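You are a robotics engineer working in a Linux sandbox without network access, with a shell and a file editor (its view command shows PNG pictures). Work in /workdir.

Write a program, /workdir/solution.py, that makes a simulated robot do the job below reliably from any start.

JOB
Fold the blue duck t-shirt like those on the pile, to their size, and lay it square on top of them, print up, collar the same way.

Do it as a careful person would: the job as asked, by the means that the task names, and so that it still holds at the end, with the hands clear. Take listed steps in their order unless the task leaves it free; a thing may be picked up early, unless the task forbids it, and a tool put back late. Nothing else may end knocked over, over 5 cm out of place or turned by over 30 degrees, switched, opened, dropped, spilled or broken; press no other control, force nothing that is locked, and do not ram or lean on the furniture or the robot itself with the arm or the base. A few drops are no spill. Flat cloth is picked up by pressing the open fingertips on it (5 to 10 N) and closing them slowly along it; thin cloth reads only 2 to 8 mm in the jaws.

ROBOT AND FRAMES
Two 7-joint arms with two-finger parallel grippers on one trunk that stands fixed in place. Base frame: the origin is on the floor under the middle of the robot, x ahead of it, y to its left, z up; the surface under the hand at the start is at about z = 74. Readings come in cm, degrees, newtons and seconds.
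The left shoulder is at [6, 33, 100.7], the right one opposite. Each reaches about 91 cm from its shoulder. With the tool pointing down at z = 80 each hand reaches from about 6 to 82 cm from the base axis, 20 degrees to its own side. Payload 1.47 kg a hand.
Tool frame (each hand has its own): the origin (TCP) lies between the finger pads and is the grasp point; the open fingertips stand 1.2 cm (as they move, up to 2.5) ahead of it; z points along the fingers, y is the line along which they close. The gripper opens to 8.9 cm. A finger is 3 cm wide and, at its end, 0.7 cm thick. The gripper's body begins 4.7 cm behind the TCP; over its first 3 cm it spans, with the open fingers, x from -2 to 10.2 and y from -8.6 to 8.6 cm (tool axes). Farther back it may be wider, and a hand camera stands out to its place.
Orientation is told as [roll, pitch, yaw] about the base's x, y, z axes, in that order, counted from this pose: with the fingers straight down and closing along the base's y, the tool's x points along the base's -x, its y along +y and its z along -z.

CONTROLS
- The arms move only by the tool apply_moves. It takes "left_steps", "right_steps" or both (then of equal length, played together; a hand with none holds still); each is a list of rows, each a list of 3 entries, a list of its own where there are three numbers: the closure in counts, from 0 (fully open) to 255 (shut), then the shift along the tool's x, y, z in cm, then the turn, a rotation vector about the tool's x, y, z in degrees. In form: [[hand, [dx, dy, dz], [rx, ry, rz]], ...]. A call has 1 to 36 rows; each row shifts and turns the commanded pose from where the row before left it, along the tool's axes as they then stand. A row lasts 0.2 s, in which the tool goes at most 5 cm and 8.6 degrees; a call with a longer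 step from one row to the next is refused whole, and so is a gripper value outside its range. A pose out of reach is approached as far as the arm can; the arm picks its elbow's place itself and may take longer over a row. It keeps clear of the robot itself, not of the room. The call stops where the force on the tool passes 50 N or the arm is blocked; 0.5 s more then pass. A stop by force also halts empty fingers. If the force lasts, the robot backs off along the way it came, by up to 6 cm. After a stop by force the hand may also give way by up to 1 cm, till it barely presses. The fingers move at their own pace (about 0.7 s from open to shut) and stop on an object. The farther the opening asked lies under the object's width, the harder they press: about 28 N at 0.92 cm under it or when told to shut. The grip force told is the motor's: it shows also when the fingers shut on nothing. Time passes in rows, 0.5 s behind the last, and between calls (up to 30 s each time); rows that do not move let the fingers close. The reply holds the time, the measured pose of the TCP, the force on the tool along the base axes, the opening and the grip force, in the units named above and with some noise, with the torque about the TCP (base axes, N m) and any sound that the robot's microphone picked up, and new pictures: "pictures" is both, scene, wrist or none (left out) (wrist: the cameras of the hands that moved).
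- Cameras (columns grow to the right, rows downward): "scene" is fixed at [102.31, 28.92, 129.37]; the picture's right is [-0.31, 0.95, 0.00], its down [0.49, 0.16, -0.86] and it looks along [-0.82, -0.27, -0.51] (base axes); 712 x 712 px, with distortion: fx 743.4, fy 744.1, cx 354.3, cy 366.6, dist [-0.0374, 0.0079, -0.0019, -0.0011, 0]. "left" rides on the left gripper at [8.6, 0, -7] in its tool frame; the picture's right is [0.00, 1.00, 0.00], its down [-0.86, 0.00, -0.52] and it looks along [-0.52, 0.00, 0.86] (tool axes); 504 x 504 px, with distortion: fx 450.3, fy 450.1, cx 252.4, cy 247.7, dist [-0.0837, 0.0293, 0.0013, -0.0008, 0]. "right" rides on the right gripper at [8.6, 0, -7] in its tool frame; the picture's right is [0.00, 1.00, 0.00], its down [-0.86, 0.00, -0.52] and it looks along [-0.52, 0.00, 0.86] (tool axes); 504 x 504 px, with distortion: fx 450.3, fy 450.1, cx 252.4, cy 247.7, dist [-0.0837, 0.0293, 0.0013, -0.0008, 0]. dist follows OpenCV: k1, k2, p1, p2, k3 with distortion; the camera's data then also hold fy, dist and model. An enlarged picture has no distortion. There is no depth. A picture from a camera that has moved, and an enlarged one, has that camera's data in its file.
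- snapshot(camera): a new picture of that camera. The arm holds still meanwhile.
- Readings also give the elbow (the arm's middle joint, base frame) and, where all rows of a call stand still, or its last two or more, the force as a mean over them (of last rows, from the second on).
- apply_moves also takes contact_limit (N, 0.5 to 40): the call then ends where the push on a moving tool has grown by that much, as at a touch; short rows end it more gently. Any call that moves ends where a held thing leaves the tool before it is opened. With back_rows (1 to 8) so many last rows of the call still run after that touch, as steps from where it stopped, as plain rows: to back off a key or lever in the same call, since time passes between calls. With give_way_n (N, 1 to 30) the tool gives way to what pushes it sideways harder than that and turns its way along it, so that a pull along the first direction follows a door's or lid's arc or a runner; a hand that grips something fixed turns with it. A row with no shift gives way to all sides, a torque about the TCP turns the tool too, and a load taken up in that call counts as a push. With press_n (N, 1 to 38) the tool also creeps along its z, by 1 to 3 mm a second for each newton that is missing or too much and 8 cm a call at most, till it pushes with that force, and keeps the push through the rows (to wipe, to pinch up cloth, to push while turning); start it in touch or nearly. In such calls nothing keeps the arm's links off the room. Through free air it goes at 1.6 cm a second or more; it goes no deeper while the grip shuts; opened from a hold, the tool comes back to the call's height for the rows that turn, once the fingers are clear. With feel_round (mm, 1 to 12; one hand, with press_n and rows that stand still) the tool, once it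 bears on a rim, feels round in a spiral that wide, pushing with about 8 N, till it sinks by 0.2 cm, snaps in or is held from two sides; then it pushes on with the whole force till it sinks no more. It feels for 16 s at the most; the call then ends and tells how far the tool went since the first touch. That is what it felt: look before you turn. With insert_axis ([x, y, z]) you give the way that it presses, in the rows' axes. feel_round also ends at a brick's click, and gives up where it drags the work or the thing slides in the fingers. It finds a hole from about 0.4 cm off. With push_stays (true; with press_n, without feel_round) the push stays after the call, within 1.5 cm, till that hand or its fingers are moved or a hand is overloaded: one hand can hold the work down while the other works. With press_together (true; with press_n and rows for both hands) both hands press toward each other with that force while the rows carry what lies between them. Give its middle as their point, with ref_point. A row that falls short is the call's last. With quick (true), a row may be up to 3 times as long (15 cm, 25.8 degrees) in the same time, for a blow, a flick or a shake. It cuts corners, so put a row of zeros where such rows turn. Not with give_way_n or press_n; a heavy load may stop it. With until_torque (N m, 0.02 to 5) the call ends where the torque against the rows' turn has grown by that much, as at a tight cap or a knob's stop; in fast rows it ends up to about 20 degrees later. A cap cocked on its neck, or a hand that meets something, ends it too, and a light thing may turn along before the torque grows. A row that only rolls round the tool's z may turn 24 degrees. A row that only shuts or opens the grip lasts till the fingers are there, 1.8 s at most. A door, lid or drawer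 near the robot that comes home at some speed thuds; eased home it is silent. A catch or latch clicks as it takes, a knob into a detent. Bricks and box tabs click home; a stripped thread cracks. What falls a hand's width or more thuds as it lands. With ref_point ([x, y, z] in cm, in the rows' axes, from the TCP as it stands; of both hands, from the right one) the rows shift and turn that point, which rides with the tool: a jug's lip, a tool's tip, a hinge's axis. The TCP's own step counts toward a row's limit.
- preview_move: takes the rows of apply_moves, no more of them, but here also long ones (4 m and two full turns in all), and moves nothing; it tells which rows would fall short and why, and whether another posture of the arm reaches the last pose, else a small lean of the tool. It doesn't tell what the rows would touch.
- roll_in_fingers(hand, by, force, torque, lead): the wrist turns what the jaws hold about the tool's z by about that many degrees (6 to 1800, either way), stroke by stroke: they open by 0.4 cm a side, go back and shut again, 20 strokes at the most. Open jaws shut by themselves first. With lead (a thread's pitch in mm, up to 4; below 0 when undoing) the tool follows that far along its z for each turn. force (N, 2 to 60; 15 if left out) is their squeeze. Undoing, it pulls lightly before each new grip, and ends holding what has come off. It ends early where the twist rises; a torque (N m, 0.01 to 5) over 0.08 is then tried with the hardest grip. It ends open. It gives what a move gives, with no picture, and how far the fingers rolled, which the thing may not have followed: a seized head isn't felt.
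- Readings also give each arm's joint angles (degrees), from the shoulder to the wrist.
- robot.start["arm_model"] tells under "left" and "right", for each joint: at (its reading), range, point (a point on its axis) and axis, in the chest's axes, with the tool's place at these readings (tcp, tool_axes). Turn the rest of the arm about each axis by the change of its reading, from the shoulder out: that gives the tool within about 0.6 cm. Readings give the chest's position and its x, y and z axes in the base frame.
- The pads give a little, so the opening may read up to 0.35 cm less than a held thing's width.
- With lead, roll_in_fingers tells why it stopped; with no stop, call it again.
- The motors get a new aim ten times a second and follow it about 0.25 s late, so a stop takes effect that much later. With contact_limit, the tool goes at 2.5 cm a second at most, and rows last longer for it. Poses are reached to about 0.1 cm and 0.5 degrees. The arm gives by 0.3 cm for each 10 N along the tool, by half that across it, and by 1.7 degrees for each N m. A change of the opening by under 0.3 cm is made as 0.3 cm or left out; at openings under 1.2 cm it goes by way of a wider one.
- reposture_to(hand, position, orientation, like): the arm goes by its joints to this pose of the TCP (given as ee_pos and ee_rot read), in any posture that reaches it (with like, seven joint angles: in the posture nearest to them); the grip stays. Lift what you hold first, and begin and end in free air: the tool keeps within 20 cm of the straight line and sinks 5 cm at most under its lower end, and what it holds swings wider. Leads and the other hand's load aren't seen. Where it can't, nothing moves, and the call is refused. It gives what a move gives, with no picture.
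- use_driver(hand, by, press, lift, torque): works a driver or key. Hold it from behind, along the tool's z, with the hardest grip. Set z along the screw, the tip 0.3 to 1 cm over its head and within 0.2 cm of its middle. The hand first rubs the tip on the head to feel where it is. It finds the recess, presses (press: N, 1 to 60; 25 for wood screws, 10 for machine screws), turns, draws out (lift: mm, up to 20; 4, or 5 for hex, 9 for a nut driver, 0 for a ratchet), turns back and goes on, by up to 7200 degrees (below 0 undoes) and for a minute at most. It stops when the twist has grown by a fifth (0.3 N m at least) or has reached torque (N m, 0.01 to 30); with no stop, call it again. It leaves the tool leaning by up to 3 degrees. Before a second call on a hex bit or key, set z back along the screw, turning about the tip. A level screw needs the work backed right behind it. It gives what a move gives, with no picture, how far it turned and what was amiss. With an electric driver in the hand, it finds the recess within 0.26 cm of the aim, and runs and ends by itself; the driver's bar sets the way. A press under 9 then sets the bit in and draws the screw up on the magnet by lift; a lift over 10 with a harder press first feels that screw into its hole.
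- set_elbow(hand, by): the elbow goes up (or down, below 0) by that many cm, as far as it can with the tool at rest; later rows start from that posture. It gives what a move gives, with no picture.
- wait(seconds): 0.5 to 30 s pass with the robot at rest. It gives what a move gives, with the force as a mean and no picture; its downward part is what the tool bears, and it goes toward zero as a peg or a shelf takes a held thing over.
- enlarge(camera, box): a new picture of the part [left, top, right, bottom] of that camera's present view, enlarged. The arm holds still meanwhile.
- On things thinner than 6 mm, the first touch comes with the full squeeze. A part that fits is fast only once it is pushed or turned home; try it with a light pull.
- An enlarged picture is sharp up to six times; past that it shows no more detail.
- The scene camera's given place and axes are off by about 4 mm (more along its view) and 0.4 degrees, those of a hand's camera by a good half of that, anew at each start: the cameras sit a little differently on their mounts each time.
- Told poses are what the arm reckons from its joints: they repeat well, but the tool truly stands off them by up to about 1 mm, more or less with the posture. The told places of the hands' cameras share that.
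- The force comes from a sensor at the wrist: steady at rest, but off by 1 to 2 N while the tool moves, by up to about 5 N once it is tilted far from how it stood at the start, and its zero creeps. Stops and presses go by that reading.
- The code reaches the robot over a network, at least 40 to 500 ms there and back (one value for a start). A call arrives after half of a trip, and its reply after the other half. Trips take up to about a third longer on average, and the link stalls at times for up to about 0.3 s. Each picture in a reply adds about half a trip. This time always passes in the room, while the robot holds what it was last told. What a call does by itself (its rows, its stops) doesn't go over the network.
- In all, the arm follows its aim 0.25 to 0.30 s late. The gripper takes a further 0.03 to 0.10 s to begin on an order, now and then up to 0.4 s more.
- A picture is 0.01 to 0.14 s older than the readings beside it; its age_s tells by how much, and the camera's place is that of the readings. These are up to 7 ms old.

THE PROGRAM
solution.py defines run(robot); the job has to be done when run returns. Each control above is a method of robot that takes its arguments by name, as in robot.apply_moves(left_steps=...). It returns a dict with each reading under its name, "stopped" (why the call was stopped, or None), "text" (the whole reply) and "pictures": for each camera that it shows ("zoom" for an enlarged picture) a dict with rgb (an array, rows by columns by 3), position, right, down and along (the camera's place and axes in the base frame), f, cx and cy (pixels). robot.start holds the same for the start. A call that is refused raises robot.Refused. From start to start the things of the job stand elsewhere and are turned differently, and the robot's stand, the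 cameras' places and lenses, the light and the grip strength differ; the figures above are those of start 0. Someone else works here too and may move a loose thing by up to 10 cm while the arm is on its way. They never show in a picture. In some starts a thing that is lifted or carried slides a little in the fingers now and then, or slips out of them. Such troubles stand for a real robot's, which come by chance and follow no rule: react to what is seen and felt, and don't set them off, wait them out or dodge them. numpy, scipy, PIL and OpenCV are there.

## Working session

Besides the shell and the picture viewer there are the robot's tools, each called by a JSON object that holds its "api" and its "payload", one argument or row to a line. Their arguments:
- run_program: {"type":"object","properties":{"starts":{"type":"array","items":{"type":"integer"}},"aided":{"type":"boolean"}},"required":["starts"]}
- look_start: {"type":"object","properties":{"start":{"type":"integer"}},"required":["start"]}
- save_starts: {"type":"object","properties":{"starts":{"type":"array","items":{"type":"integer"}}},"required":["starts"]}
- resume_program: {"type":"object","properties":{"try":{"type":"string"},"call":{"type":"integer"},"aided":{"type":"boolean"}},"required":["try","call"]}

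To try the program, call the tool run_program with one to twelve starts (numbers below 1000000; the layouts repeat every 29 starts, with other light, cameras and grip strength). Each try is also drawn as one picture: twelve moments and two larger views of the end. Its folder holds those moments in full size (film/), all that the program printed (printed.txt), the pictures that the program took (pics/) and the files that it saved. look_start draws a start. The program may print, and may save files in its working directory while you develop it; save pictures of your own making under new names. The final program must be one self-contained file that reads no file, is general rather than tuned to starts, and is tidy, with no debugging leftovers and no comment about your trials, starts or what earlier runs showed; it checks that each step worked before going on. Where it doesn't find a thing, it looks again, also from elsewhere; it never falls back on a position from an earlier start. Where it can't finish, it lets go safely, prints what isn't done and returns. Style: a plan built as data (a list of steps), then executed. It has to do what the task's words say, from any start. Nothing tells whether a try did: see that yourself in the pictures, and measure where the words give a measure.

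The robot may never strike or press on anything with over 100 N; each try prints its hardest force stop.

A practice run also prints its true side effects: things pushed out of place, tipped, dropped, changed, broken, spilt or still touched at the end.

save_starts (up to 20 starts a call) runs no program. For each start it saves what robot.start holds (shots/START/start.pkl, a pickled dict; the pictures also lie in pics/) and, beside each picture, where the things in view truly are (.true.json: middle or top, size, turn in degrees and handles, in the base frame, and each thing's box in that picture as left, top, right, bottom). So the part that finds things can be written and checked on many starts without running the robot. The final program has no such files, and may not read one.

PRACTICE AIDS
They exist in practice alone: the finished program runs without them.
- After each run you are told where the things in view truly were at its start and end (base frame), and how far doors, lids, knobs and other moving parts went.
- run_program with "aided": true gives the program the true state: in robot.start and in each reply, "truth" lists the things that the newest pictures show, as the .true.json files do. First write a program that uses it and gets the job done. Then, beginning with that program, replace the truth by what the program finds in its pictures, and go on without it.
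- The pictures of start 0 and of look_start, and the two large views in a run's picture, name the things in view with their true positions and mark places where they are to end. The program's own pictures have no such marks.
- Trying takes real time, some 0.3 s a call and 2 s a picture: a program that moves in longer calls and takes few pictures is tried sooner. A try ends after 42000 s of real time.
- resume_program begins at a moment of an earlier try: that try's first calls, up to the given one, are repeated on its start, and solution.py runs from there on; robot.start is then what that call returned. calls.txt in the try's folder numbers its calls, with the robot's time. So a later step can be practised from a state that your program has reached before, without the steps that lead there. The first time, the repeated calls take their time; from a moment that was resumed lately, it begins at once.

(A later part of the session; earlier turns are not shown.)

```bash
cd /workdir; cat dev/p2.py
```

```text
# ---------------------------------------------------------------- pictures

def project(picture, points):
    offset = points - picture['position']
    depth = offset @ picture['along']
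    x, y = (offset @ picture[axis] / np.maximum(depth, 1e-3) for axis in ('right', 'down'))
    r2 = x * x + y * y
    k1, k2, p1, p2, k3 = picture.get('dist', np.zeros(5))
    gain = 1 + r2 * (k1 + r2 * (k2 + r2 * k3))
    u = picture['f'] * (x * gain + 2 * p1 * x * y + p2 * (r2 + 2 * x * x)) + picture['cx']
    v = picture.get('fy', picture['f']) * (y * gain + p1 * (r2 + 2 * y * y) + 2 * p2 * x * y)
    return np.where((depth < 1) | (r2 > 1.2), -1e4, u), v + picture['cy']


def colours(picture):
    """Masks of wood, blue, yellow and green, judged against the wood's colour in that picture."""
    r, g, b = np.moveaxis(cv2.GaussianBlur(picture['rgb'], (0, 0), 0.7) + 1.0, -1, 0)
    warm = (r > g) & (b < 0.75 * r) & (b < 0.88 * g) & (r > 50)
    red_share, blue_share = ((np.median((r / g)[warm]), np.median((b / g)[warm]))
                             if warm.mean() > 0.02 else (1.3, 0.62))
    yellow = (b / g < 0.78 * blue_share) & (r / g < 0.96 * red_share) & (r > 0.95 * g) & (g > 60)
    return {'wood': (b / r < 0.5 * (blue_share / red_share + 0.88)) & (r > g) & (r > 30),
            'blue': (b - r > 0.22 * b + 4) & (b > 0.9 * g),
            'yellow': ndimage.binary_opening(yellow, iterations=2),
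            'green': (g > 1.08 * r) & (g > 1.2 * b) & (g > 30)}


class TopView:
    """The colour masks of a hand camera's picture, laid out on a level square about a middle."""

    def __init__(self, picture, middle, half, z):
        self.corner = np.asarray(middle, float) - half
        steps = np.arange(2 * half * PPC) / PPC
        x, y = np.meshgrid(*(self.corner[:, None] + steps), indexing='ij')
        u, v = np.float32(project(picture, np.stack([x, y, np.full_like(x, z)], -1)))
        rows, columns = picture['rgb'].shape[:2]
        own_fingers = (v > 0.6 * rows) & (abs(u - columns / 2) > 0.29 * columns)
        self.seen = (u > 1) & (u < columns - 2) & (v > 1) & (v < rows - 2) & ~own_fingers
        self.masks = {name: cv2.remap(np.float32(mask), u, v, cv2.INTER_LINEAR) * self.seen
                      for name, mask in colours(picture).items()}

    def places(self, mask):
        return self.corner + np.argwhere(mask) / PPC

    def sample(self, image, places):
        index = np.round((places - self.corner) * PPC).astype(int)
        index = np.clip(index, 0, len(image) - 1)
        return image[index[..., 0], index[..., 1]]


def largest(mask):
    labels, count = ndimage.label(mask)
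    return labels == 1 + np.argmax(np.bincount(labels.ravel())[1:]) if count else mask


# The outline runs anticlockwise in steps of STRIDE; duck holds the places where the print shows.
Cloth = namedtuple('Cloth', 'outline middle area duck whole')
STRIDE = 0.25


def find_cloth(pictures, middle, z, colour='blue', half=44):
    """The garment of that colour as one or two pictures show it from above, or None."""
    views = [TopView(picture, middle, half, z) for picture in pictures]
    layers = [np.stack([np.maximum(view.masks[colour], view.masks['yellow']),
                        view.masks['yellow'], view.masks[colour], view.seen]) for view in views]
    if len(layers) == 2:
        a, b = (layer[:, ::2, ::2] for layer in layers)

        def misfit(shift):
            cloth, seen = np.roll(b[[0, 3]], shift, (1, 2))
            return (abs(a[0] - cloth) * a[3] * seen).sum() + norm(shift)
        shift = np.array(min(product(range(-4, 5), repeat=2), key=misfit))
        layers = [np.roll(layers[0], -shift, (1, 2)), np.roll(layers[1], shift, (1, 2))]
    cloth, duck, plain, seen = np.sum(layers, 0)
    mask = cv2.GaussianBlur(cloth / np.maximum(seen, 1), (0, 0), 1.0) > 0.5
    mask = ndimage.binary_closing(mask, iterations=PPC // 2)
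    labels, count = ndimage.label(mask)
    weights = ndimage.sum(plain / np.maximum(seen, 1), labels, range(1, count + 1))
    if count == 0 or weights.max() < 25 * PPC ** 2:
        return None
    mask = ndimage.binary_fill_holes(labels == 1 + np.argmax(weights))
    contours = cv2.findContours(np.uint8(mask), cv2.RETR_EXTERNAL, cv2.CHAIN_APPROX_NONE)[0]
    points = views[0].corner + max(contours, key=len)[:, 0, ::-1] / PPC
    if cv2.contourArea(np.float32(points), True) < 0:
        points = points[::-1]
    points = ndimage.gaussian_filter1d(points, 1.2, axis=0, mode='wrap')
    along = np.r_[0, np.cumsum(norm(np.diff(points, axis=0)))]
    marks = np.arange(0, along[-1], STRIDE)
    outline = np.stack([np.interp(marks, along, axis) for axis in points.T], 1)
    hidden = ndimage.binary_dilation(seen == 0, iterations=3, border_value=1)
    return Cloth(outline, views[0].places(mask).mean(0), mask.sum() / PPC ** 2,
                 views[0].places(mask & (duck > 0.5 * seen)), not (mask & hidden).any())


def find_height(pictures, middle, z, colour):
    """How high a garment's print lies, from two pictures of it; z is a first guess."""
    ducks = [find_cloth([picture], middle, z, colour).duck.mean(0) for picture in pictures]
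    slopes = [(picture['position'][:2] - duck) / (picture['position'][2] - z)
              for picture, duck in zip(pictures, ducks)]
    parallax = slopes[0] - slopes[1]
    return z + (ducks[1] - ducks[0]) @ parallax / (parallax @ parallax)


def find_edges(pictures, inside, z):
    """The table's front edge (x) and left edge (y), going out from a place on it."""
    views = [TopView(picture, inside, 50, z) for picture in pictures]
    wood = sum(view.masks['wood'] for view in views) / np.maximum(sum(v.seen for v in views), 1)
    top = largest(ndimage.binary_opening(wood > 0.5, iterations=4))
    rows, columns = (np.flatnonzero(top.sum(axis) > 12 * PPC) for axis in (1, 0))
    if len(rows) == 0 or len(columns) == 0:
        raise Setback('the table is not in view')
    return views[0].corner + np.array([rows[0], columns[-1]]) / PPC


def find_tray(pictures, near, rim):
    """The tray's middle and the heading of its right wall's normal, from the rim's outer edge."""
    views = [TopView(picture, near, 42, rim) for picture in pictures]
    normals = np.repeat(towards(np.arange(4) * 90.0), 12, 0)
    run = np.tile(np.linspace(-0.85, 0.85, 12), 4)[:, None]
    edge = (normals + run * normals[:, ::-1]) * TRAY_SIZE / 2
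    best = np.r_[near, -90.0]
    for reach, spacing, swing, tick, band in ((14, 1.0, 90, 4, 1.0), (1.2, 0.2, 4, 0.5, 0.4)):
        offsets = np.arange(-reach, reach + 0.01, spacing)
        middles = best[:2] + np.array(list(product(offsets, offsets)))
        woods = [cv2.GaussianBlur(view.masks['wood'], (0, 0), band * PPC / 2) for view in views]
        fits = []
        for angle in best[2] + np.arange(-swing, swing, tick):
            points, out = middles[:, None] + edge @ frame(angle), normals @ frame(angle)
            score = 0.0
            for view, wood, picture in zip(views, woods, pictures):
                # A wall that faces the camera hides the wood beside its rim.
                clear = ((points - picture['position'][:2]) * out).sum(-1) > -1
                clear &= view.sample(view.seen, points - out * band)
                step = view.sample(wood, points + out * band) - view.sample(wood, points - out * band)
                score = score + (step * clear).mean(1)
            fits.append((score.max(), *middles[score.argmax()], angle))
        score, *best = max(fits)
        best = np.array(best)
    log('tray', best, 'score', round(float(score), 2))  # dev
    if score < 0.15 * len(views):
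        raise Setback('the tray is not in view')
    return np.r_[best[:2], wrap(best[2] + 90, 180) - 90]


# ---------------------------------------------------------------- reading an outline

# heading points from the body to the collar; ends are the outline's indices of the two corners.
Neck = namedtuple('Neck', 'misfit middle heading ends')
# bulge is how far anything sticks out of the rectangle, fill the share of it that is covered.
Box = namedtuple('Box', 'middle heading length width bulge fill')


def find_neck(cloth, shoulders=True):
    """The best notch between two sharp corners, with a sloping shoulder on either side."""
    points = cloth.outline
    count = len(points)
    turn = wrap(heading(np.roll(points, -4, 0) - points) - heading(points - np.roll(points, 4, 0)))
    corners = np.flatnonzero((turn > 25) & (turn == ndimage.maximum_filter1d(turn, 7, mode='wrap')))
    best = Neck(np.inf, None, None, None)
    for i, j in product(corners, corners):
        run, chord = (j - i) % count, norm(points[j] - points[i])
        if run * STRIDE > 17 or not 7 < chord < 13:
            continue
        middle, angle = (points[i] + points[j]) / 2, heading(points[j] - points[i]) - 90
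        up, across = frame(angle) @ (points[(i + np.arange(-32, run + 33)) % count] - middle).T
        shape = np.clip(1 - (2 * across[32:-32] / chord) ** 2, 0, 1) ** 0.8
        depth = -(up[32:-32] @ shape) / (shape @ shape)
        misfit = ((np.std(up[32:-32] + depth * shape) / 0.3) ** 2 + ((chord - NECK_WIDTH) / 1.5) ** 2
                  + (excess(1.2, depth) / 0.3) ** 2 + (excess(depth, 2.4) / 0.8) ** 2
                  + (excess(60, turn[[i, j]]) ** 2).sum() / 25 ** 2)
        for part, way in ((slice(24, None, -1), -1), (slice(-25, None), 1)) if shoulders else ():
            line = np.stack([across[part] * way, -up[part]], 1)
            slope = heading(line[-1] - line[0])
            misfit += min((excess(abs(slope - 27), 10) / 12) ** 2
                          + (np.std(line @ towards(slope + 90)) / 0.35) ** 2
                          + (excess(abs(line[0, 1] - 1.3), 0.6) / 0.5) ** 2, 5)
        if misfit < best.misfit:
            best = Neck(misfit, middle, angle, (i, j))
    return best


def cuts(points, stations):
    """Where an outline crosses given values of its first coordinate: lowest and highest second."""
    near = abs(points[:, 0] - np.asarray(stations)[:, None]) < 0.4
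    low = np.where(near, points[:, 1], np.inf).min(1)
    high = np.where(near, points[:, 1], -np.inf).max(1)
    return np.where(near.any(1), [low, high], 0.0)


def find_box(cloth, about):
    """The rectangle along a folded garment's sides, with its heading near a given one."""
    steps = np.roll(cloth.outline, -6, 0) - np.roll(cloth.outline, 6, 0)
    angle = about
    for window in (35, 15, 8):
        off = wrap(heading(steps) - angle, 90)
        angle += np.mean(off[abs(off) < window]) if (abs(off) < window).any() else 0
    points = cloth.outline @ frame(angle).T
    first, last = points.min(0), points.max(0)
    stations = first + np.linspace(0.15, 0.85, 15)[:, None] * (last - first)
    right, left = np.median(cuts(points, stations[:, 0]), 1)
    low = np.array([np.median(cuts(points[:, ::-1], stations[:, 1])[0]), right])
    high = np.array([np.percentile(points[:, 0], 99), left])
    return Box((low + high) / 2 @ frame(angle), angle, *(high - low),
               max(*(last - high), *(low - first)), cloth.area / np.prod(high - low))


def find_hem(cloth, neck, front):
    """The hem's right and left corner if the shirt lies flat with its sleeves out, else None.

    What hangs over the table's front edge is left out of the measure.
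    """
    def on_table(up, across):
        places = neck.middle + np.stack(np.broadcast_arrays(up, across), -1) @ frame(angle)
        return places[..., 0] > front + 1
    angle, down, half = neck.heading, -np.array([27.0, 30, 33, 36]), BODY_WIDTH / 2
    for _ in range(3):
        points = (cloth.outline - neck.middle) @ frame(angle).T
        sides = cuts(points, down)
        known = on_table(down, sides)
        if not known.any():
            return None
        middles = (sides + [[half], [-half]])[known]
        angle -= np.degrees(np.arctan2(middles.mean(), -down.mean()))
    across = middles.mean() + np.array([-12, -8, -4, 0, 4, 8, 12])
    ends = cuts(points[:, ::-1], across)[0]
    hem = on_table(ends, across)
    sleeves = points[(points[:, 0] > -23) & (points[:, 0] < -5), 1]
    log('flat', float(angle), 'skew', float(wrap(angle - neck.heading)), 'sides', sides, known.sum(), 'ends', ends, hem.sum(), 'sleeves', np.array([sleeves.min(), sleeves.max()]) if len(sleeves) else None)  # dev
    if (hem.sum() < 3 or abs(ends[hem] + BODY_LENGTH).max() > 3.5
            or abs(middles - middles.mean()).max() > 1.8 or abs(wrap(angle - neck.heading)) > 15
            or any(side * sleeves[np.argmax(side * sleeves)] < half + 1
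                   and on_table(-14, side * (half + 2)) for side in (-1, 1))):
        return None
    corners = middles.mean() + np.array([-half, half])
    line = np.polyfit(across[hem], ends[hem], 1)
    return neck.middle + np.stack([np.polyval(line, corners), corners], 1) @ frame(angle)


def find_tip(points, way):
    """The outline's farthest point in a direction, and the direction from there into the cloth."""
    tip = points[np.argmax(points @ way)]
    return tip, unit(unit(points[norm(points - tip) < 5].mean(0) - tip) - 0.3 * way)
```

```bash
cd /workdir; sed -n 1,330p dev/p3.py
```

```text
# ---------------------------------------------------------------- handling cloth

# Where the open fingertips are set down, and how far they draw along while they shut.
Spot = namedtuple('Spot', 'point yaw lean draw', defaults=(UPRIGHT, np.zeros(2)))
# A place of the fingertips while laying: cm along the way (the last is about 0), cm over the
# ground, degrees that the fingers trail, the longest row, and degrees that the collar's end lags.
Station = namedtuple('Station', 'along height trail step lag', defaults=(0, 4.8, 0))

LAY_DIAGONAL = [Station(-30, 33.5), Station(0, 2.5, 0, 6)]
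LAY_FLAT = [Station(-42, 38.5), Station(-11, 9, 15, 5.5), Station(0, 1.5, 25, 4.6)]
# The far side goes down on the way out; the way back lays the middle over it.
LAY_SIDES = [Station(3.2, 35), Station(-15.8, 15, lag=1.5), Station(-22.8, 8, 0, 3.5, 1.5),
             Station(-22.8, 8, lag=1.5), Station(-18.8, 12, lag=1.5), Station(-13.8, 13.5, lag=1.5),
             Station(-2.8, 4.5, 16), Station(0, 1.3, 20, 2.5)]
LAY_HALF = [Station(-19, 21), Station(-3, 4, 12), Station(0, 1.6, 15, 2.5)]
LAY_PACKET = [Station(-17.4, 26), Station(-17.4, 20), Station(-13.4, 15.5, 4, 3),
              Station(-3.4, 4.5, 20, 3), Station(0, 1.3, 24, 2.5)]
# The opened fingers brush on along the ground, which lays the pinched ridge flat.
SWEEP = [Station(0.3, 0.1), Station(1.2, 0.3), Station(4.5, 0.3, 0, 2), Station(5.5, 8)]


def pinch(spots, z, opening):
    """Legs that come from free air, set the open fingers on the cloth and shut them along it."""
    def at(part):
        return {hand: touching(spot.point + spot.draw * part / 5, z + 0.11 * (part % 2),
                               spot.yaw, leans[hand], opening * (1 - part / 5))
                for hand, spot in spots.items()}
    leans = {}
    for hand, spot in spots.items():
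        # Only a lean along the fingers' width keeps both of them on the cloth.
        share = towards(spot.yaw) @ outward(hand, spot.point)
        leans[hand] = lean_to_reach(hand, np.r_[spot.point, z + 3], spot.lean,
                                    towards(spot.yaw) * np.sign(share), 50 * abs(share))
    down = at(0)
    return [Leg({hand: hover(hand, pose, z + 20) for hand, pose in down.items()}),
            Leg(shifted(down, up=5), opening), Leg(shifted(down, up=1), step=4), Leg(down, rows=2),
            *[Leg(at(part), opening * (1 - part / 5)) for part in range(1, 6)]]


class Hold:
    """How the hands stand to the cloth they hold: a place, yaw and lean each, in its own frame."""

    def __init__(self, **grips):
        self.grips = grips

    def at(self, middle, angle, z, lean=UPRIGHT):
        axes, poses = frame(angle), {}
        for hand, (offset, yaw, own_lean) in self.grips.items():
            tips, wanted = np.r_[middle + offset @ axes, z], own_lean @ axes + lean
            if len(self.grips) == 1:
                # Cloth that hangs from one hand stays straight only under a forward lean.
                most = 70 * (axes[0] @ outward(hand, tips)) - wanted @ axes[0]
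                wanted = lean_to_reach(hand, tips, wanted, axes[0], max(most, 0))
            poses[hand] = tips_at(hand, tips, z, angle + yaw, wanted)
        return poses

    def lift(self, start, angle, ground, end, end_angle, z, step=8):
        """Legs that raise the cloth and take it to where it is to hang."""
        return [Leg(self.at(start + (end - start) * done, angle + (end_angle - angle) * done,
                            ground + (z - ground) * risen), step=step if done else 4.8)
                for done, risen in ((0, 0.35), (0.15, 0.8), (0.4, 1), (0.7, 1), (1, 1))]

    def lay(self, end, angle, way, ground, stations):
        """Legs that lower the hanging cloth along a way, let it go and rise into free air."""
        last = stations[-1]
        brush = [Station(s.along, s.height + last.height, last.trail, s.step) for s in SWEEP]
        side = way @ frame(angle)[1]
        legs = [Leg(self.at(end + way * s.along, angle - side * s.lag, ground + s.height,
                            -way * s.trail), 3.0 if i >= len(stations) else None, s.step)
                for i, s in enumerate(stations + brush)][1:]
        clear = {hand: hover(hand, pose, ground + 20) for hand, pose in legs[-1].poses.items()}
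        return legs + [Leg(clear)]

    def carry(self, start, angle, ground, end, end_angle, way, end_ground, stations, step=8):
        hang = end + way * stations[0].along
        return (self.lift(start, angle, ground, hang, end_angle, end_ground + stations[0].height, step),
                self.lay(end, end_angle, way, end_ground, stations))


def stretch(hand, points):
    """How far places lie outside the ring in which a hand works well on the table."""
    distance = norm(points - SHOULDER[hand][:2])
    return excess(distance, 66) + excess(40, distance)


def wrist_turn(hand, points, yaw):
    """How far from the middle of its range the wrist stands at a yaw."""
    return wrap(yaw - heading(points - SHOULDER[hand][:2]) - 180)


def easy_yaw(hand, start, yaw, end, turn):
    """Of a yaw and its opposite, the one that leaves the wrist most room before and after a turn."""
    return easy_yaws(hand, (start + end) / 2, yaw + turn / 2)[0] - turn / 2


# ---------------------------------------------------------------- the job

class Job:
    """The steps of the job and their checks."""

    CREASE = 8.2    # from the shirt's middle line to a side fold

    def __init__(self, robot):
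        self.arms = Arms(robot)
        self.table = 74.0
        self.front = self.left = None       # the table's edges
        self.tray = self.tray_home = None   # x, y and heading
        self.pile = self.pile_top = None
        self.place = self.heading = None    # where the shirt should be, and its collar's heading
        self.shirt = self.neck = self.hem = self.box = None
        self.face_down = False

    # -- the room to work in

    @property
    def right(self):
        return self.tray[1] + TRAY_SIZE[0] / 2

    def floor(self, points):
        return self.table + TRAY_HEIGHT * (points[..., 1] < self.right + 3)

    def overhang(self, points):
        """For each place: how far it lies over the front edge, and beyond the room's sides."""
        return (excess(self.front + 1, points[..., 0]),
                excess(points[..., 1], self.left - 1) + excess(self.right + 3, points[..., 1]))

    def grid(self, near, far, spacing=4):
        """Places on the free part of the table."""
        return np.array(list(product(np.arange(self.front + near, self.front + far, spacing),
                                     np.arange(self.right + 10, self.left - 8, spacing))))

    def rest(self, hand):
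        return {hand: tips_at(hand, [36, 42 * SIDE[hand]], self.table + 36)}

    # -- looking

    def pictures(self, place, height):
        """Pictures of a place from above, by each hand that is near enough."""
        hands = HANDS if place[1] > -40 else ['right']
        poses = self.rest('left')
        for hand in hands:
            point = place + [-6, 15 * SIDE[hand] * (len(hands) - 1)]
            poses[hand] = view_pose(hand, point, self.table + height, np.r_[place, self.table])
        self.arms.settle(poses)
        self.arms.go([Leg(poses, OPEN)])
        return [self.arms.picture(hand) for hand in hands]

    def look(self, height=50, thickness=0.4):
        """Finds the shirt; where it is not wholly in view, looks again, then elsewhere."""
        places = [self.place, np.array([self.front + 25, self.left - 35]), self.tray[:2],
                  self.pile.middle]
        for attempt in range(6):
            ground = self.pile_top if norm(places[0] - self.pile.middle) < 10 else self.table
            pictures = self.pictures(places[0], max(height, 58) if attempt else height)
            self.shirt = find_cloth(pictures, places[0], ground + thickness)
            if self.shirt is None:
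                places = places[1:] + places[:1]
                continue
            self.place = places[0] = self.shirt.middle
            log('look', self.place, 'area', round(self.shirt.area), 'duck', len(self.shirt.duck) // PPC ** 2, self.shirt.whole)  # dev
            if self.shirt.whole or attempt:
                return
        raise Setback('the shirt is not in view')

    def survey(self):
        """Finds the table's edges, the tray with the shirt, and the pile."""
        for y in (0, -25, 20):
            middle = np.array([52.0, y])
            poses = {hand: view_pose(hand, middle + [-10, 19 * SIDE[hand]], self.table + 61,
                                     np.r_[middle + [0, 15 * SIDE[hand]], self.table])
                     for hand in HANDS}
            self.arms.settle(poses)
            pictures = [self.arms.picture(hand) for hand in HANDS]
            shirt = find_cloth(pictures, middle, self.table + 4)
            if shirt is not None:
                break
        else:
            raise Setback('the shirt is not in view')
        self.place = shirt.middle
        self.tray = find_tray(pictures, shirt.middle, self.table + TRAY_HEIGHT)
        self.front, self.left = find_edges(pictures, shirt.middle, self.table)
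        log('edges', self.front, self.left)  # dev
        for offset in (-80, -55, -105):
            if self.find_pile(shirt.middle + [0, offset]):
                return
        raise Setback('the pile is not in view')

    def find_pile(self, near):
        """Measures the top shirt of the pile; its print lies toward the fold, off the collar."""
        z, pictures = self.table + 4, []
        for offset, height in (([-5, 15], 54), ([0, 16], 36), ([-12, -8], 36)):
            self.arms.settle({'right': view_pose('right', near + offset, self.table + height,
                                                 np.r_[near, z])})
            pictures.append(self.arms.picture('right'))
            top = find_cloth(pictures[-1:], near, z, 'green')
            if top is None or len(top.duck) < 25 * PPC ** 2:
                return False
            near = top.middle
        self.pile_top = find_height(pictures[1:], near, z, 'green')
        top = find_cloth(pictures[1:], near, self.pile_top, 'green')
        self.pile = find_box(top, heading(top.middle - top.duck.mean(0)))
        log('pile', float(self.pile_top), *self.pile[:4], round(self.pile.bulge, 2), round(self.pile.fill, 2))  # dev
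        self.pile_top = 78.3  # dev
        top = find_cloth(pictures[1:], near, self.pile_top, 'green')  # dev
        self.pile = find_box(top, heading(top.middle - top.duck.mean(0)))  # dev
        log('pile at 78.3', *self.pile[:4])  # dev
        return top.whole

    # -- the tray

    def slide_tray(self, goal):
        """Takes the tray by its right wall and slides it; gives the place that it came from."""
        arms, rim = self.arms, self.table + TRAY_HEIGHT

        def grip(tray, yaw):
            wall = tray[:2] + towards(tray[2]) * (TRAY_SIZE[0] / 2 - 0.2)
            return {'right': np.r_[wall, rim - 0.8, yaw, UPRIGHT]}
        for _ in range(3):
            pictures = self.pictures(self.tray[:2], 56)
            self.tray = find_tray(pictures, self.tray[:2], rim)
            start = grip(self.tray, self.tray[2] - 90)
            arms.settle({**self.rest('left'), 'right': hover('right', start['right'], rim + 16)})
            arms.go([Leg(shifted(start, up=5), 4.8)])
            arms.go([Leg(start)], contact_limit=8)
            if not arms.reply['stopped']:
                arms.go([Leg(start, 0.0)])
            if arms.holding() and norm(arms.reply['right_wrist_force'][:2]) < 15:
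                break
            arms.go([Leg({'right': arms.aim['right']}, 4.8), Leg(shifted(start, up=16))])
        else:
            raise Setback('the fingers did not get the wall of the tray')
        origin, end = self.tray, grip(goal, goal[2] - 90)
        arms.go([Leg(shifted(start, up=0.3)), Leg(shifted(end, up=0.3)), Leg(end), Leg(end, 4.8),
                 Leg(shifted(end, up=8)), Leg({'right': hover('right', end['right'], rim + 16)})])
        self.tray = find_tray(self.pictures(goal[:2], 48), goal[:2], rim)
        return origin

    def park_tray(self):
        goal = np.array([max(min(self.tray[0], 57), self.front + 16),
                         max(self.pile.middle[1] + 31, -60), -90])
        origin = self.slide_tray(goal)
        if self.tray_home is None:
            self.tray_home = origin
        self.place = self.tray[:2]
        if norm(self.tray[:2] - goal[:2]) > 4:
            raise Setback('the tray did not come along')
        self.arms.settle({**self.rest('left'), 'right': tips_at('right', [45, self.right + 16], self.table + 20)})  # dev
        self.arms.go([Leg({'right': tips_at('right', [48, self.right + 16], self.table + 2)}, 0.0)])  # dev
        self.arms.go([Leg({'right': tips_at('right', [48, self.right + 16], self.table - 1.5)}, step=0.3)], contact_limit=4)  # dev
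        log('touch', round(self.arms.reply['right_ee_pos'][2] - TIP, 2), self.arms.reply['right_wrist_force'])  # dev
        self.arms.go([Leg({'right': tips_at('right', [48, self.right + 16], self.table + 20)})])  # dev

    def return_tray(self):
        self.slide_tray(self.tray_home)
        if (norm(self.tray[:2] - self.tray_home[:2]) > 2.5
                or abs(wrap(self.tray[2] - self.tray_home[2], 180)) > 10):
            raise Setback('the tray is not back in its place')

    # -- from a heap to a flat shirt

    def grab(self):
        """Takes the shirt by its middle with the nearer hand; gives that hand."""
        arms = self.arms
        for depth in (4.8, 2.5, 0.6):
            in_tray = norm(self.place - self.tray[:2]) < 14
            self.look(42, 6 if in_tray else 1)
            point, outline = self.shirt.middle, self.shirt.outline
            if cv2.pointPolygonTest(np.float32(outline), tuple(map(float, point)), True) < 2:
                edge = outline[np.argmin(norm(outline - point))]
                point = find_tip(outline[norm(outline - edge) < 5], unit(point - edge))[0]
            hand = min(HANDS, key=lambda hand: radius(hand, point))
            z = (self.table + depth if in_tray else self.table + 0.1
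                 if norm(point - self.pile.middle) > 14 else self.pile_top + 0.5)
            legs = pinch({hand: Spot(point, easy_yaws(hand, point, 0)[0])}, z, 6.5)
            arms.settle({**self.rest(OTHER[hand]), **legs[0].poses})
            arms.go(legs[1:4] + [Leg(legs[3].poses, 0.0)])
            if arms.holding():
                return hand
            arms.go([legs[1], legs[0]])
        raise Setback('the fingers did not get the shirt')

    def lay_rope(self, hand, height):
        """Hangs the shirt from one hand and lowers it stretched out toward that hand's side."""
        arms, other, side = self.arms, OTHER[hand], SIDE[hand]
        x = np.clip(self.front + 22, 48, 56)
        end = (max(self.right + 10, -32) if hand == 'right'
               else np.clip(self.right + 50, 22, self.left + 3))
        start = end - side * (height - 14) / 0.85
        here = arms.aim[hand]
        yaw = np.clip(here[3], -250, 250)
        point = here[:2] + np.clip([x - 3, start] - here[:2], -6, 6)
        wait = {other: tips_at(other, [36, side * min(side * start - 32, -42)], self.table + 40)}
        view = view_pose(other, np.array([x - 8, start - 3 * side]), self.table + 46,
                         np.array([x, start + 12 * side, self.table]))
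        arms.go([Leg({hand: tips_at(hand, point, self.table + height - 8, yaw), **wait}, step=9),
                 Leg({hand: tips_at(hand, [x - 3, start], self.table + height, yaw)}, step=8),
                 Leg({other: wait[other]}, OPEN, rows=2)])
        arms.check_hold([hand])
        self.place = np.array([x, (start + end) / 2])
        arms.go([Leg({hand: tips_at(hand, [x, end], self.table + 14, yaw), other: view}, step=8)],
                pictures='wrist')
        arms.check_hold([hand])
        return arms.reply['pictures'][other]

    def take_tip(self, hand, picture):
        """Pinches the end of the rope that lies farthest from the other hand."""
        arms, way = self.arms, np.array([0, SIDE[hand]])
        view = arms.aim[hand]
        for depth in (2.6, 3.6):
            rope = find_cloth([picture], self.place, self.table + 0.5)
            if rope is None:
                raise Setback('the shirt is not in view')
            tip, inward = find_tip(rope.outline, way)
            yaw = np.clip(270 * SIDE[hand] + wrap(heading(inward) - heading(-way)), -285, 285)
            log('tip', hand, tip, inward)  # dev
            legs = pinch({hand: Spot(tip + inward * depth, yaw)}, self.table + 0.05, 5.5)
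            arms.go([legs[1]._replace(step=12)])
            arms.go(legs[2:])
            if hand in arms.holding():
                return
            arms.go([legs[1], Leg({hand: view}, OPEN, 12)])
            picture = arms.picture(hand)
        raise Setback('the fingers did not get the end of the shirt')

    def shake_out(self):
        """Passes the shirt from end to end till it hangs by two far corners, and lays it down."""
        arms = self.arms
        hand = self.grab()
        for passes in range(5):
            picture = self.lay_rope(hand, 53 if passes else 47)
```

```bash
cd /workdir; sed -n 331,760p dev/p3.py
```

```text
            self.take_tip(OTHER[hand], picture)
            span = norm(arms.aim['left'][:3] - arms.aim['right'][:3])
            log('span', float(span))  # dev
            if passes and span > 31 or passes == 4:
                break
            arms.go([Leg({hand: arms.aim[hand]}, 5.0, rows=2)])
            hand = OTHER[hand]
        hold = Hold(**{hand: (np.array([0, side * (span + 1) / 2]), 270 * side, UPRIGHT)
                       for hand, side in SIDE.items()})
        end = np.array([max(self.front + 2, 36), np.clip(-5, self.right + 26, self.left - 24)])
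        hang, down = LAY_DIAGONAL
        back = np.array([-1.0, 0])
        arms.go([Leg(hold.at(end - 22 * back, 0, self.table + hang.height), step=8),
                 Leg(hold.at(end + hang.along * back, 0, self.table + hang.height), rows=3)])
        arms.check_hold(HANDS)
        laid = hold.at(end, 0, self.table + down.height)
        apart = {hand: hover(hand, pose, self.table + 20) for hand, pose in laid.items()}
        arms.go([Leg(laid, step=down.step), Leg(shifted(laid, up=0.2), 5.4, rows=2), Leg(apart, step=8)])
        self.place, self.face_down = end - 14 * back, False
        self.look()

    def shoulder(self, side, reach):
        """A place on a shoulder's edge, the edge's outward normal, and how far out it lies."""
        outline, corner = self.shirt.outline, self.neck.ends[side > 0]
        for out in np.arange(reach, 3.9, -0.5):
            count = int(out / STRIDE)
            edge = outline[(corner + side * np.arange(6, count + 7)) % len(outline)]
            if np.ptp(edge @ towards(heading(edge[-1] - edge[0]) + 90)) < 0.9:
                break
        return edge[-7], heading(side * (edge[-1] - edge[-13])) - 90, out

    def spread(self):
        """Lifts the shirt by its shoulders and lays it out flat, print up."""
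        flat = self.shirt.area > 1150
        edges = {side: self.shoulder(side, 9.5 if flat else 7.5) for side in (-1, 1)}
        (right, _, right_out), (left, _, left_out) = edges.values()
        span = NECK_WIDTH + 0.89 * (right_out + left_out) - 2
        angle = heading(left - right) - 90
        start = (left + right) / 2 - 2.2 * towards(angle)
        flip = 180 * self.face_down
        log('shoulders', left, right, edges[1][1:], edges[-1][1:], 'span', float(span), 'flip', flip)  # dev

        def build(left_side, turn, end, wrists):
            spots, grips = {}, {}
            for hand, wrist in zip(HANDS, wrists):
                side = left_side * SIDE[hand]
                point, normal, _ = edges[side]
                slope = wrap(normal - angle)
                yaw = easy_yaws(hand, (point + end) / 2, angle + 90 + (turn + slope) / 2)[wrist]
                yaw -= (turn + slope) / 2
                spots[hand] = Spot(point - 1.2 * towards(normal), yaw + slope,
                                   draw=-1.4 * towards(normal))
                grips[hand] = np.array([0, side * span / 2]), yaw - angle, np.array([0, -side * 16])
            return (pinch(spots, self.table + 0.05, 4.0),
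                    *Hold(**grips).carry(start, angle, self.table, end, angle + turn,
                                         towards(angle + turn + flip), self.table, LAY_FLAT))
        options, ends = [], self.grid(4, 56)
        for left_side, slant in product((1, -1), range(-60, 61, 15)):
            abreast = 90 - 90 * left_side
            crossed = wrap(angle - abreast)
            if abs(crossed) > 115:
                continue
            axes = frame(abreast + slant + flip)

            def at(up, across):
                return ends + np.array([up, across]) @ axes
            costs = excess(abs(crossed), 60) / 10 + abs(slant) / 30
            for hand in HANDS:
                across = left_side * SIDE[hand] * span / 2 * (-1 if flip else 1)
                costs = costs + 0.5 * stretch(hand, at(4, across)) + 0.2 * stretch(hand, at(-42, across))
            for side in (-1, 1):
                for point, weight in ((at(-38, 16 * side), 0.4), (at(-10, 22 * side), 0.3),
                                      (at(3, 8 * side), 3)):
                    over, beyond = self.overhang(point)
                    costs += weight * over + 0.03 * over ** 2 + beyond
                costs += self.overhang(at(-42, 16 * side))[1]
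            costs += np.min([3 * self.overhang(at(-40, 11 * side))[0]
                             + 0.3 * stretch(hand, at(-36, 8 * side))
                             + 0.3 * stretch(OTHER[hand], at(1, 8 * side))
                             for side, hand in product((-1, 1), HANDS)], 0)
            options += [(costs[i] + sum(wrists), left_side, slant - crossed, ends[i], wrists)
                        for i in np.argsort(costs)[:16] for wrists in product((0, 1), repeat=2)]
        choice = self.arms.choose(options, build, self.floor)
        self.heading = angle + choice[1] + flip
        self.perform(build(*choice), choice[2] - 17 * towards(self.heading))
        self.look(54)
        self.face_down = len(self.shirt.duck) < 15 * PPC ** 2

    # -- folding

    def perform(self, stages, place):
        """Pinches, lifts and lays, checking the hold in between."""
        arms, (take, lift, lay) = self.arms, stages
        arms.settle(take[0].poses)
        arms.go(take[1:])
        arms.check_hold(take[0].poses)
        self.place = place
        arms.go(lift + [lift[-1]])
        arms.check_hold(take[0].poses)
        self.arms.picture('scene')  # dev
        arms.go(lay)

    def fold_sides(self):
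        """Lifts the shirt along one side fold, so that this side hangs under; laying it down
        out and back puts the other side under too."""
        axes = frame(heading(self.neck.middle - self.hem.mean(0)))
        creases = {side: (self.neck.middle + np.array([-3, side * self.CREASE]) @ axes,
                          self.hem.mean(0) + side * self.CREASE * unit(self.hem[1] - self.hem[0])
                          + 2 * axes[0]) for side in (-1, 1)}

        def build(side, upper, end_angle, middle):
            top, bottom = creases[side]
            angle = 90 * SIDE[upper] + wrap(heading(top - bottom) - 90 * SIDE[upper])
            half = norm(top - bottom) / 2 + 0.25
            way = towards(end_angle + 90 * side)
            end = middle + way * (self.CREASE - 2.2)
            spots, grips = {}, {}
            for hand, point, along in ((upper, top, half), (OTHER[upper], bottom, -half)):
                yaw = easy_yaw(hand, point, angle, end + along * towards(end_angle), end_angle - angle)
                spots[hand] = Spot(point, yaw)
                grips[hand] = np.array([along, 0]), yaw - angle, UPRIGHT
            return (pinch(spots, self.table + 0.05, 5.0),
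                    *Hold(**grips).carry((top + bottom) / 2, angle, self.table, end, end_angle, way,
                                         self.table, LAY_SIDES))
        options, middles = [], self.grid(11, 44, 3)
        for side, end_angle in product((-1, 1), (-39, -32, -25, 25, 32, 39, 75, 80, 85)):
            top, bottom = creases[side]
            upper = 'left' if end_angle > 0 else 'right'
            crossed = abs(wrap(heading(top - bottom) - 90 * SIDE[upper]))
            if crossed > 115 or min(top[0], bottom[0]) < self.front + 2:
                continue

            def at(up, across):
                return middles + np.array([up, across * side]) @ frame(end_angle)
            costs = (excess(crossed, 60) / 10 + 0.4 * stretch(upper, top)
                     + 0.4 * stretch(OTHER[upper], bottom) + excess(35, abs(end_angle)) / 5)
            for hand, up in ((upper, 19), (OTHER[upper], -19)):
                costs = costs + 0.5 * stretch(hand, at(up, 10)) + 0.3 * stretch(hand, at(up, -17))
                costs += 0.5 * excess(norm(middles - SHOULDER[hand][:2]), 62)
                costs += sum(sum(self.overhang(at(up * 1.15, across))) for across in (-9, 9))
                costs += 0.5 * self.overhang(at(up, -24))[1]
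                costs += excess(abs(wrist_turn(hand, at(0, 6 * side * SIDE[hand]),
                                               end_angle - 90 * SIDE[hand])), 152) / 2
            costs += abs(wrap(end_angle - heading(top - bottom))) / 60 + (upper == 'right')
            options += [(costs[i], side, upper, end_angle, middles[i]) for i in np.argsort(costs)[:12]]
        choice = self.arms.choose(options, build, self.floor)
        self.heading = choice[2]
        self.perform(build(*choice), choice[3])
        self.look(46, 0.8)

    def fold_half(self):
        """Lifts the strip across its middle and lays it down with the collar's half on top."""
        if self.variant == 2: return  # dev
        box = self.box
        start = box.middle + towards(box.heading) * (box.length / 2 - max(box.length / 2 + 0.3, 21.5))
        half = box.width / 2 - 2.2

        def build(end_angle, end):
            spots, grips = {}, {}
            for hand, side in SIDE.items():
                offset, lean = np.array([0, side * half]), np.array([0, -side * 16])
                point = start + offset @ frame(box.heading)
                yaw = (heading(outward(hand, point)) + 180 * side
                       + wrist_turn(hand, point, box.heading - 90 * side))
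                spots[hand] = Spot(point, yaw, lean @ frame(box.heading))
                grips[hand] = offset, yaw - box.heading, lean
            return (pinch(spots, self.table + 0.15, 6.0),
                    *Hold(**grips).carry(start, box.heading, self.table, end, end_angle,
                                         -towards(end_angle), self.table, LAY_HALF, 4.8))
        options, ends = [], self.grid(6, 44, 3)
        for end_angle in box.heading + np.arange(-60, 61, 10):
            reach = ends - SHOULDER['right'][:2]
            costs = (0.3 * abs(norm(reach) - 60) + excess(abs(end_angle - heading(reach)), 40) / 20
                     + abs(end_angle - box.heading) / 20 + 0.1 * norm(ends - start)
                     + excess(heading(reach) - end_angle, 35) / 4)
            for hand in HANDS:
                costs += 0.3 * stretch(hand, ends + 19 * towards(end_angle))
            for corner in product((-6, 20), (-10, 10)):
                costs += sum(self.overhang(ends + np.array(corner) @ frame(end_angle)))
            options += [(costs[i], end_angle, ends[i]) for i in np.argsort(costs)[:12]]
        choice = self.arms.choose(options, build, self.floor)
        self.heading = choice[0]
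        self.perform(build(*choice), choice[1] + 9 * towards(self.heading))
        self.look(40, 1.2)

    def stack(self):
        """Takes the folded shirt by the middle of its fold and lays it on the pile."""
        box, axes = self.box, frame(self.box.heading)
        self.arms.settle(self.rest('left'))
        fold = box.middle - axes[0] * box.length / 2
        bite, length = 2.3, box.length
        if self.variant == 2: fold, bite, length = box.middle + axes[0] * (box.length / 2 - 21.6), 3.3, 21.6  # dev
        end_angle = box.heading + wrap(self.pile.heading - box.heading)
        end = self.pile.middle + towards(end_angle) * (bite - length / 2)

        def build(yaw, tilt):
            spot = Spot(fold + 1.6 * axes[0], box.heading + yaw, np.array([12, -tilt]) @ axes,
                        1.8 * axes[0])
            if self.variant == 3: spot = spot._replace(lean=np.array([26, -tilt]) @ axes)  # dev
            hold = Hold(right=(np.zeros(2), yaw, np.array([0, -tilt])))
            take = pinch({'right': spot}, self.table + 0.05, 5.0)
            up = [Leg(hold.at(fold + along * axes[0], box.heading, self.table + height, trail * axes[0]), step=3)
                  for along, height, trail in ((7, 6, 14), (16, 23, 0))]
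            if self.variant == 2:  # dev
                take = pinch({'right': Spot(fold, box.heading + yaw, np.array([0, -tilt]) @ axes)}, self.table + 0.2, 8.6)  # dev
                up = [Leg(hold.at(fold, box.heading, self.table + height), step=3) for height in (10, 23)]  # dev
            lift, lay = hold.carry(fold + (0 if self.variant == 2 else 16) * axes[0], box.heading, self.table + 23, end, end_angle,
                                   -towards(end_angle), self.pile_top, LAY_PACKET, 4.8)
            return take, up + lift[1:], lay
        options = [(tilt / 6 + (yaw > -200), yaw, tilt) for yaw in (-270, -90) for tilt in range(0, 37, 6)]
        choice = self.arms.choose(options, build, self.floor)
        self.heading = end_angle
        self.perform(build(*choice), self.pile.middle)
        self.look(40, 1.2)

    # -- checks on the last look

    def neck_shows(self):
        self.neck = find_neck(self.shirt)
        log('neck', *self.neck[:3])  # dev
        return self.neck.misfit < 8 and self.shirt.area > 600

    def lies_flat(self):
        if not self.neck_shows():
            return False
        self.hem = find_hem(self.shirt, self.neck, self.front)
        return self.hem is not None and len(self.shirt.duck) > 40 * PPC ** 2

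    def is_folded(self, length, slack):
        """Whether the shirt is a full rectangle of the pile's width, collar and print in the middle."""
        box = self.box = find_box(self.shirt, self.heading)
        neck = find_neck(self.shirt, shoulders=False)
        axes = frame(box.heading)
        log('box', *box[:4], 'bulge', float(box.bulge), 'fill', round(box.fill, 2), 'notch', float(neck.misfit), None if neck.middle is None else axes @ (neck.middle - box.middle), 'duck', axes @ (self.shirt.duck.mean(0) - box.middle) if len(self.shirt.duck) else None)  # dev
        return (abs(box.width - self.pile.width) < TOLERANCE + slack
                and abs(box.length - length) < TOLERANCE + slack and box.bulge < 1.5 + slack
                and box.fill > 0.88 - 0.04 * slack and len(self.shirt.duck) > 40 * PPC ** 2)

    def is_strip(self):
        return self.is_folded(BODY_LENGTH + 0.5, 1.5)

    def is_packet(self):
        if self.variant == 2: return self.is_strip()  # dev
        return self.is_folded(self.pile.length, 1.5)

    def is_stacked(self):
        ok = self.is_folded(self.pile.length, 0) and norm(self.box.middle - self.pile.middle) < 2
        log('stacked', ok, frame(self.pile.heading) @ (self.box.middle - self.pile.middle), float(wrap(self.box.heading - self.pile.heading)))  # dev
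        self.arms.robot.enlarge(camera='right', box=[120, 120, 384, 384])  # dev
        return True or ok

    # -- when something went wrong

    def let_go(self):
        """Sets down on the table whatever the hands hold, and takes them into free air."""
        arms = self.arms
        high = {hand: arms.aim[hand] for hand in arms.holding()
                if arms.aim[hand][2] > self.table + 10}
        if high:
            middle = np.mean([pose[:2] for pose in high.values()], 0)
            self.place = np.clip(middle, [self.front + 14, self.right + 20], [64, self.left - 20])
            shift = self.place - middle
            arms.go([Leg({hand: tips_at(hand, pose[:2] + shift, z or pose[2], pose[3])
                          for hand, pose in high.items()}) for z in (None, self.table + 7)])
        here = dict(arms.aim)
        arms.go([Leg(here, 5.0, rows=2), Leg(shifted(here, up=2)),
                 Leg({hand: hover(hand, pose, max(pose[2], self.table + 22))
                      for hand, pose in here.items()})])


# Each step has so many tries. Where the check of a step fails, the work goes on behind the last
# step whose check still holds.
Step = namedtuple('Step', 'name action check tries')
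PLAN = [
    Step('find the shirt and the pile', Job.survey, None, 2),
    Step('slide the tray aside', Job.park_tray, None, 3),
    Step('shake the shirt out', Job.shake_out, Job.neck_shows, 2),
    Step('lay it flat, print up', Job.spread, Job.lies_flat, 3),
    Step('fold the sides under', Job.fold_sides, Job.is_strip, 1),
    Step('fold it in half', Job.fold_half, Job.is_packet, 1),
    Step('lay it on the pile', Job.stack, Job.is_stacked, 1),
    Step('slide the tray back', Job.return_tray, None, 3),
]


def attempt(job, index):
    """Does one step of the plan; gives the index of the step that is due after it."""
    step = PLAN[index]
    log('STEP', step.name, 't', job.arms.reply['time'], 'real', round(time.time() - T0))  # dev
    try:
        step.action(job)
    except (Setback, job.arms.robot.Refused) as why:
        print('%s: %s' % (step.name, why))
        log('SETBACK', why)  # dev
        job.let_go()
        if step.check is None:
            return index
        job.look()
    while PLAN[index].check and not PLAN[index].check(job):
        index -= 1
    return index + 1


def run(robot):
    job = Job(robot)
    job.variant = (1, 2, 3, 1, 3, 1)[int(abs(robot.start['pictures']['scene']['f']) * 10) % 6]  # dev
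    log('variant', job.variant)  # dev
    index, tries = 0, [0] * len(PLAN)
    while index < len(PLAN) and tries[index] < PLAN[index].tries:
        tries[index] += 1
        index = attempt(job, index)
    if index < len(PLAN):
        print('Not done: ' + '; '.join(step.name for step in PLAN[index:]))
```

```bash
cd /workdir; cat tools/flow.py; cat tools/ed.py; nproc; free -g
```

```text
"""Dry run of the whole plan with made-up outlines. usage: flow.py F L [variant] [face] [-v]"""
import sys,pickle,time,numpy as np,io
sys.path[:0]=['/workdir/tools','/workdir']
import mock, solution as S
K=pickle.load(open('/workdir/tmp/cloths.pkl','rb'))
def moved(c,frm,a0,to,a1,duck=True):
    R=S.frame(a0).T@S.frame(a1); f=lambda p:(p-frm)@R+to
    m=f(c[1]); return S.Cloth(f(c[0]),m,c[2],m+np.zeros((4000 if duck else 0,2)),True)
def rect(m,a,l,w,duck=True):
    t=np.linspace(-.5,.5,int(l*4),endpoint=False); u=np.linspace(-.5,.5,int(w*4),endpoint=False)
    P=np.concatenate([np.stack([t*l,-w/2+0*t],1),np.stack([l/2+0*u,u*w],1),np.stack([-t*l,w/2+0*t],1),np.stack([-l/2+0*u,-u*w],1)])
    return S.Cloth(m+P@S.frame(a),np.array(m,float),l*w*.96,m-4*S.towards(a)+np.zeros((4000 if duck else 0,2)),True)
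def flow(F,L,variant=1,face='up',verbose=False,mirror=False):
    m=mock.Mock(0,render=False); out=[]; W=dict(kind='heap',tray=np.array([F+22.,L-35,-75]),face=face)
    S.log=lambda *a: out.append(' '.join(str(np.round(x,1).tolist() if isinstance(x,(np.ndarray,float)) else x) for x in a))
    job=S.Job(m); job.variant=variant
    def cloth(pics,middle,z,colour='blue',**k):
        if colour=='green': return rect(np.array([F+21.,L-116]),2,21.3,17.3)
        k=W['kind']
        if k=='heap': return rect(W['tray'][:2],0,20,20)
        if k=='rope':
            h=W['hand']; p=job.arms.aim[h][:2]; n=22 if W['n']==1 else 33.5
            return rect(p-[0,S.SIDE[h]*n/2],90,n,3)
        if k=='diag':
            c=moved(K['008_start1/pics/024'],np.array([54.,-3]),0,W['at'],0,False)
            if mirror: f=lambda p:p*[1,-1]+[0,2*W['at'][1]]; c=c._replace(outline=f(c.outline)[::-1],middle=f(c.middle))
            return c
        if k=='flat': return moved(K['009_start1/pics/053'],np.array([56.,-.6]),184,W['at'],job.heading,W['face']=='up')
        if k=='strip': return rect(W['at'],job.heading,42.5,16.3)
        return rect(W['at'],job.heading,21.5,16.3)
    S.find_cloth=cloth; S.find_tray=lambda *a:W['tray'].copy(); S.find_edges=lambda *a:(float(F),float(L)); S.find_height=lambda *a:78.3
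    pics=job.pictures
    def pictures(place,h):
        fr=sys._getframe(1)
        if fr.f_code.co_name=='slide_tray' and 'end' in fr.f_locals: W['tray']=np.array(fr.f_locals['goal'],float)
        return pics(place,h)
    job.pictures=pictures
    rope=job.lay_rope
    def lay_rope(h,*a): W.update(kind='rope',hand=h,n=W.get('n',0)+1); return rope(h,*a)
    job.lay_rope=lay_rope
    look=job.look
    def look2(*a):
        name=sys._getframe(1).f_code.co_name
        k={'shake_out':'diag','spread':'flat','fold_sides':'strip','fold_half':'packet','stack':'packet'}.get(name)
        if k=='flat' and job.face_down: W['face']='up'
        if k: W.update(kind=k,at=job.place.copy())
        return look(*a)
    job.look=look2
    t=time.time(); i=0; n=0
    while i<len(S.PLAN) and n<12: i=S.attempt(job,i); n+=1
    keep=[l for l in out if verbose or l.startswith(('choose','SETBACK','refused')) or 'WARN' in l or l.startswith('STEP') and 0]
    if not verbose:
        keep=[];step=''
        for l in out:
            if l.startswith('STEP'): step=l[5:20]
            elif l.startswith(('choose','SETBACK')): keep.append('  '+l)
            elif 'WARN' in l: keep.append(f'     {step}: {l.strip()}')
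    return f'== F={F} L={L} v{variant} {face} mirror={mirror} steps={n} done={i==len(S.PLAN)} sim={m.t:.0f} cpu={time.time()-t:.0f}\n'+'\n'.join(l[:230] for l in keep)
if __name__=='__main__':
    a=[x for x in sys.argv[1:] if x[0]!='-']
    print(flow(int(a[0]),int(a[1]),int(a[2]) if len(a)>2 else 1,a[3] if len(a)>3 else 'up','-v' in sys.argv,'-m' in sys.argv))
class F:
    def __init__(s,p): s.p='/workdir/dev/'+p; s.t=open(s.p).read()
    def rep(s,a,b,n=1):
        assert s.t.count(a)==n,(s.t.count(a),a)
        s.t=s.t.replace(a,b); return s
    def between(s,a,b,new):
        assert s.t.count(a)==1,(s.t.count(a),a)
        i=s.t.index(a); j=s.t.index(b,i) if b else len(s.t); s.t=s.t[:i]+new+s.t[j:]; return s
    def save(s):
        open(s.p,'w').write(s.t)
        open('/workdir/solution.py','w').write(''.join(open(f'/workdir/dev/p{i}.py').read() for i in (1,2,3)))
2
               total        used        free      shared  buff/cache   available
Mem:               3           0           3           0           0           3
Swap:              0           0           0
```

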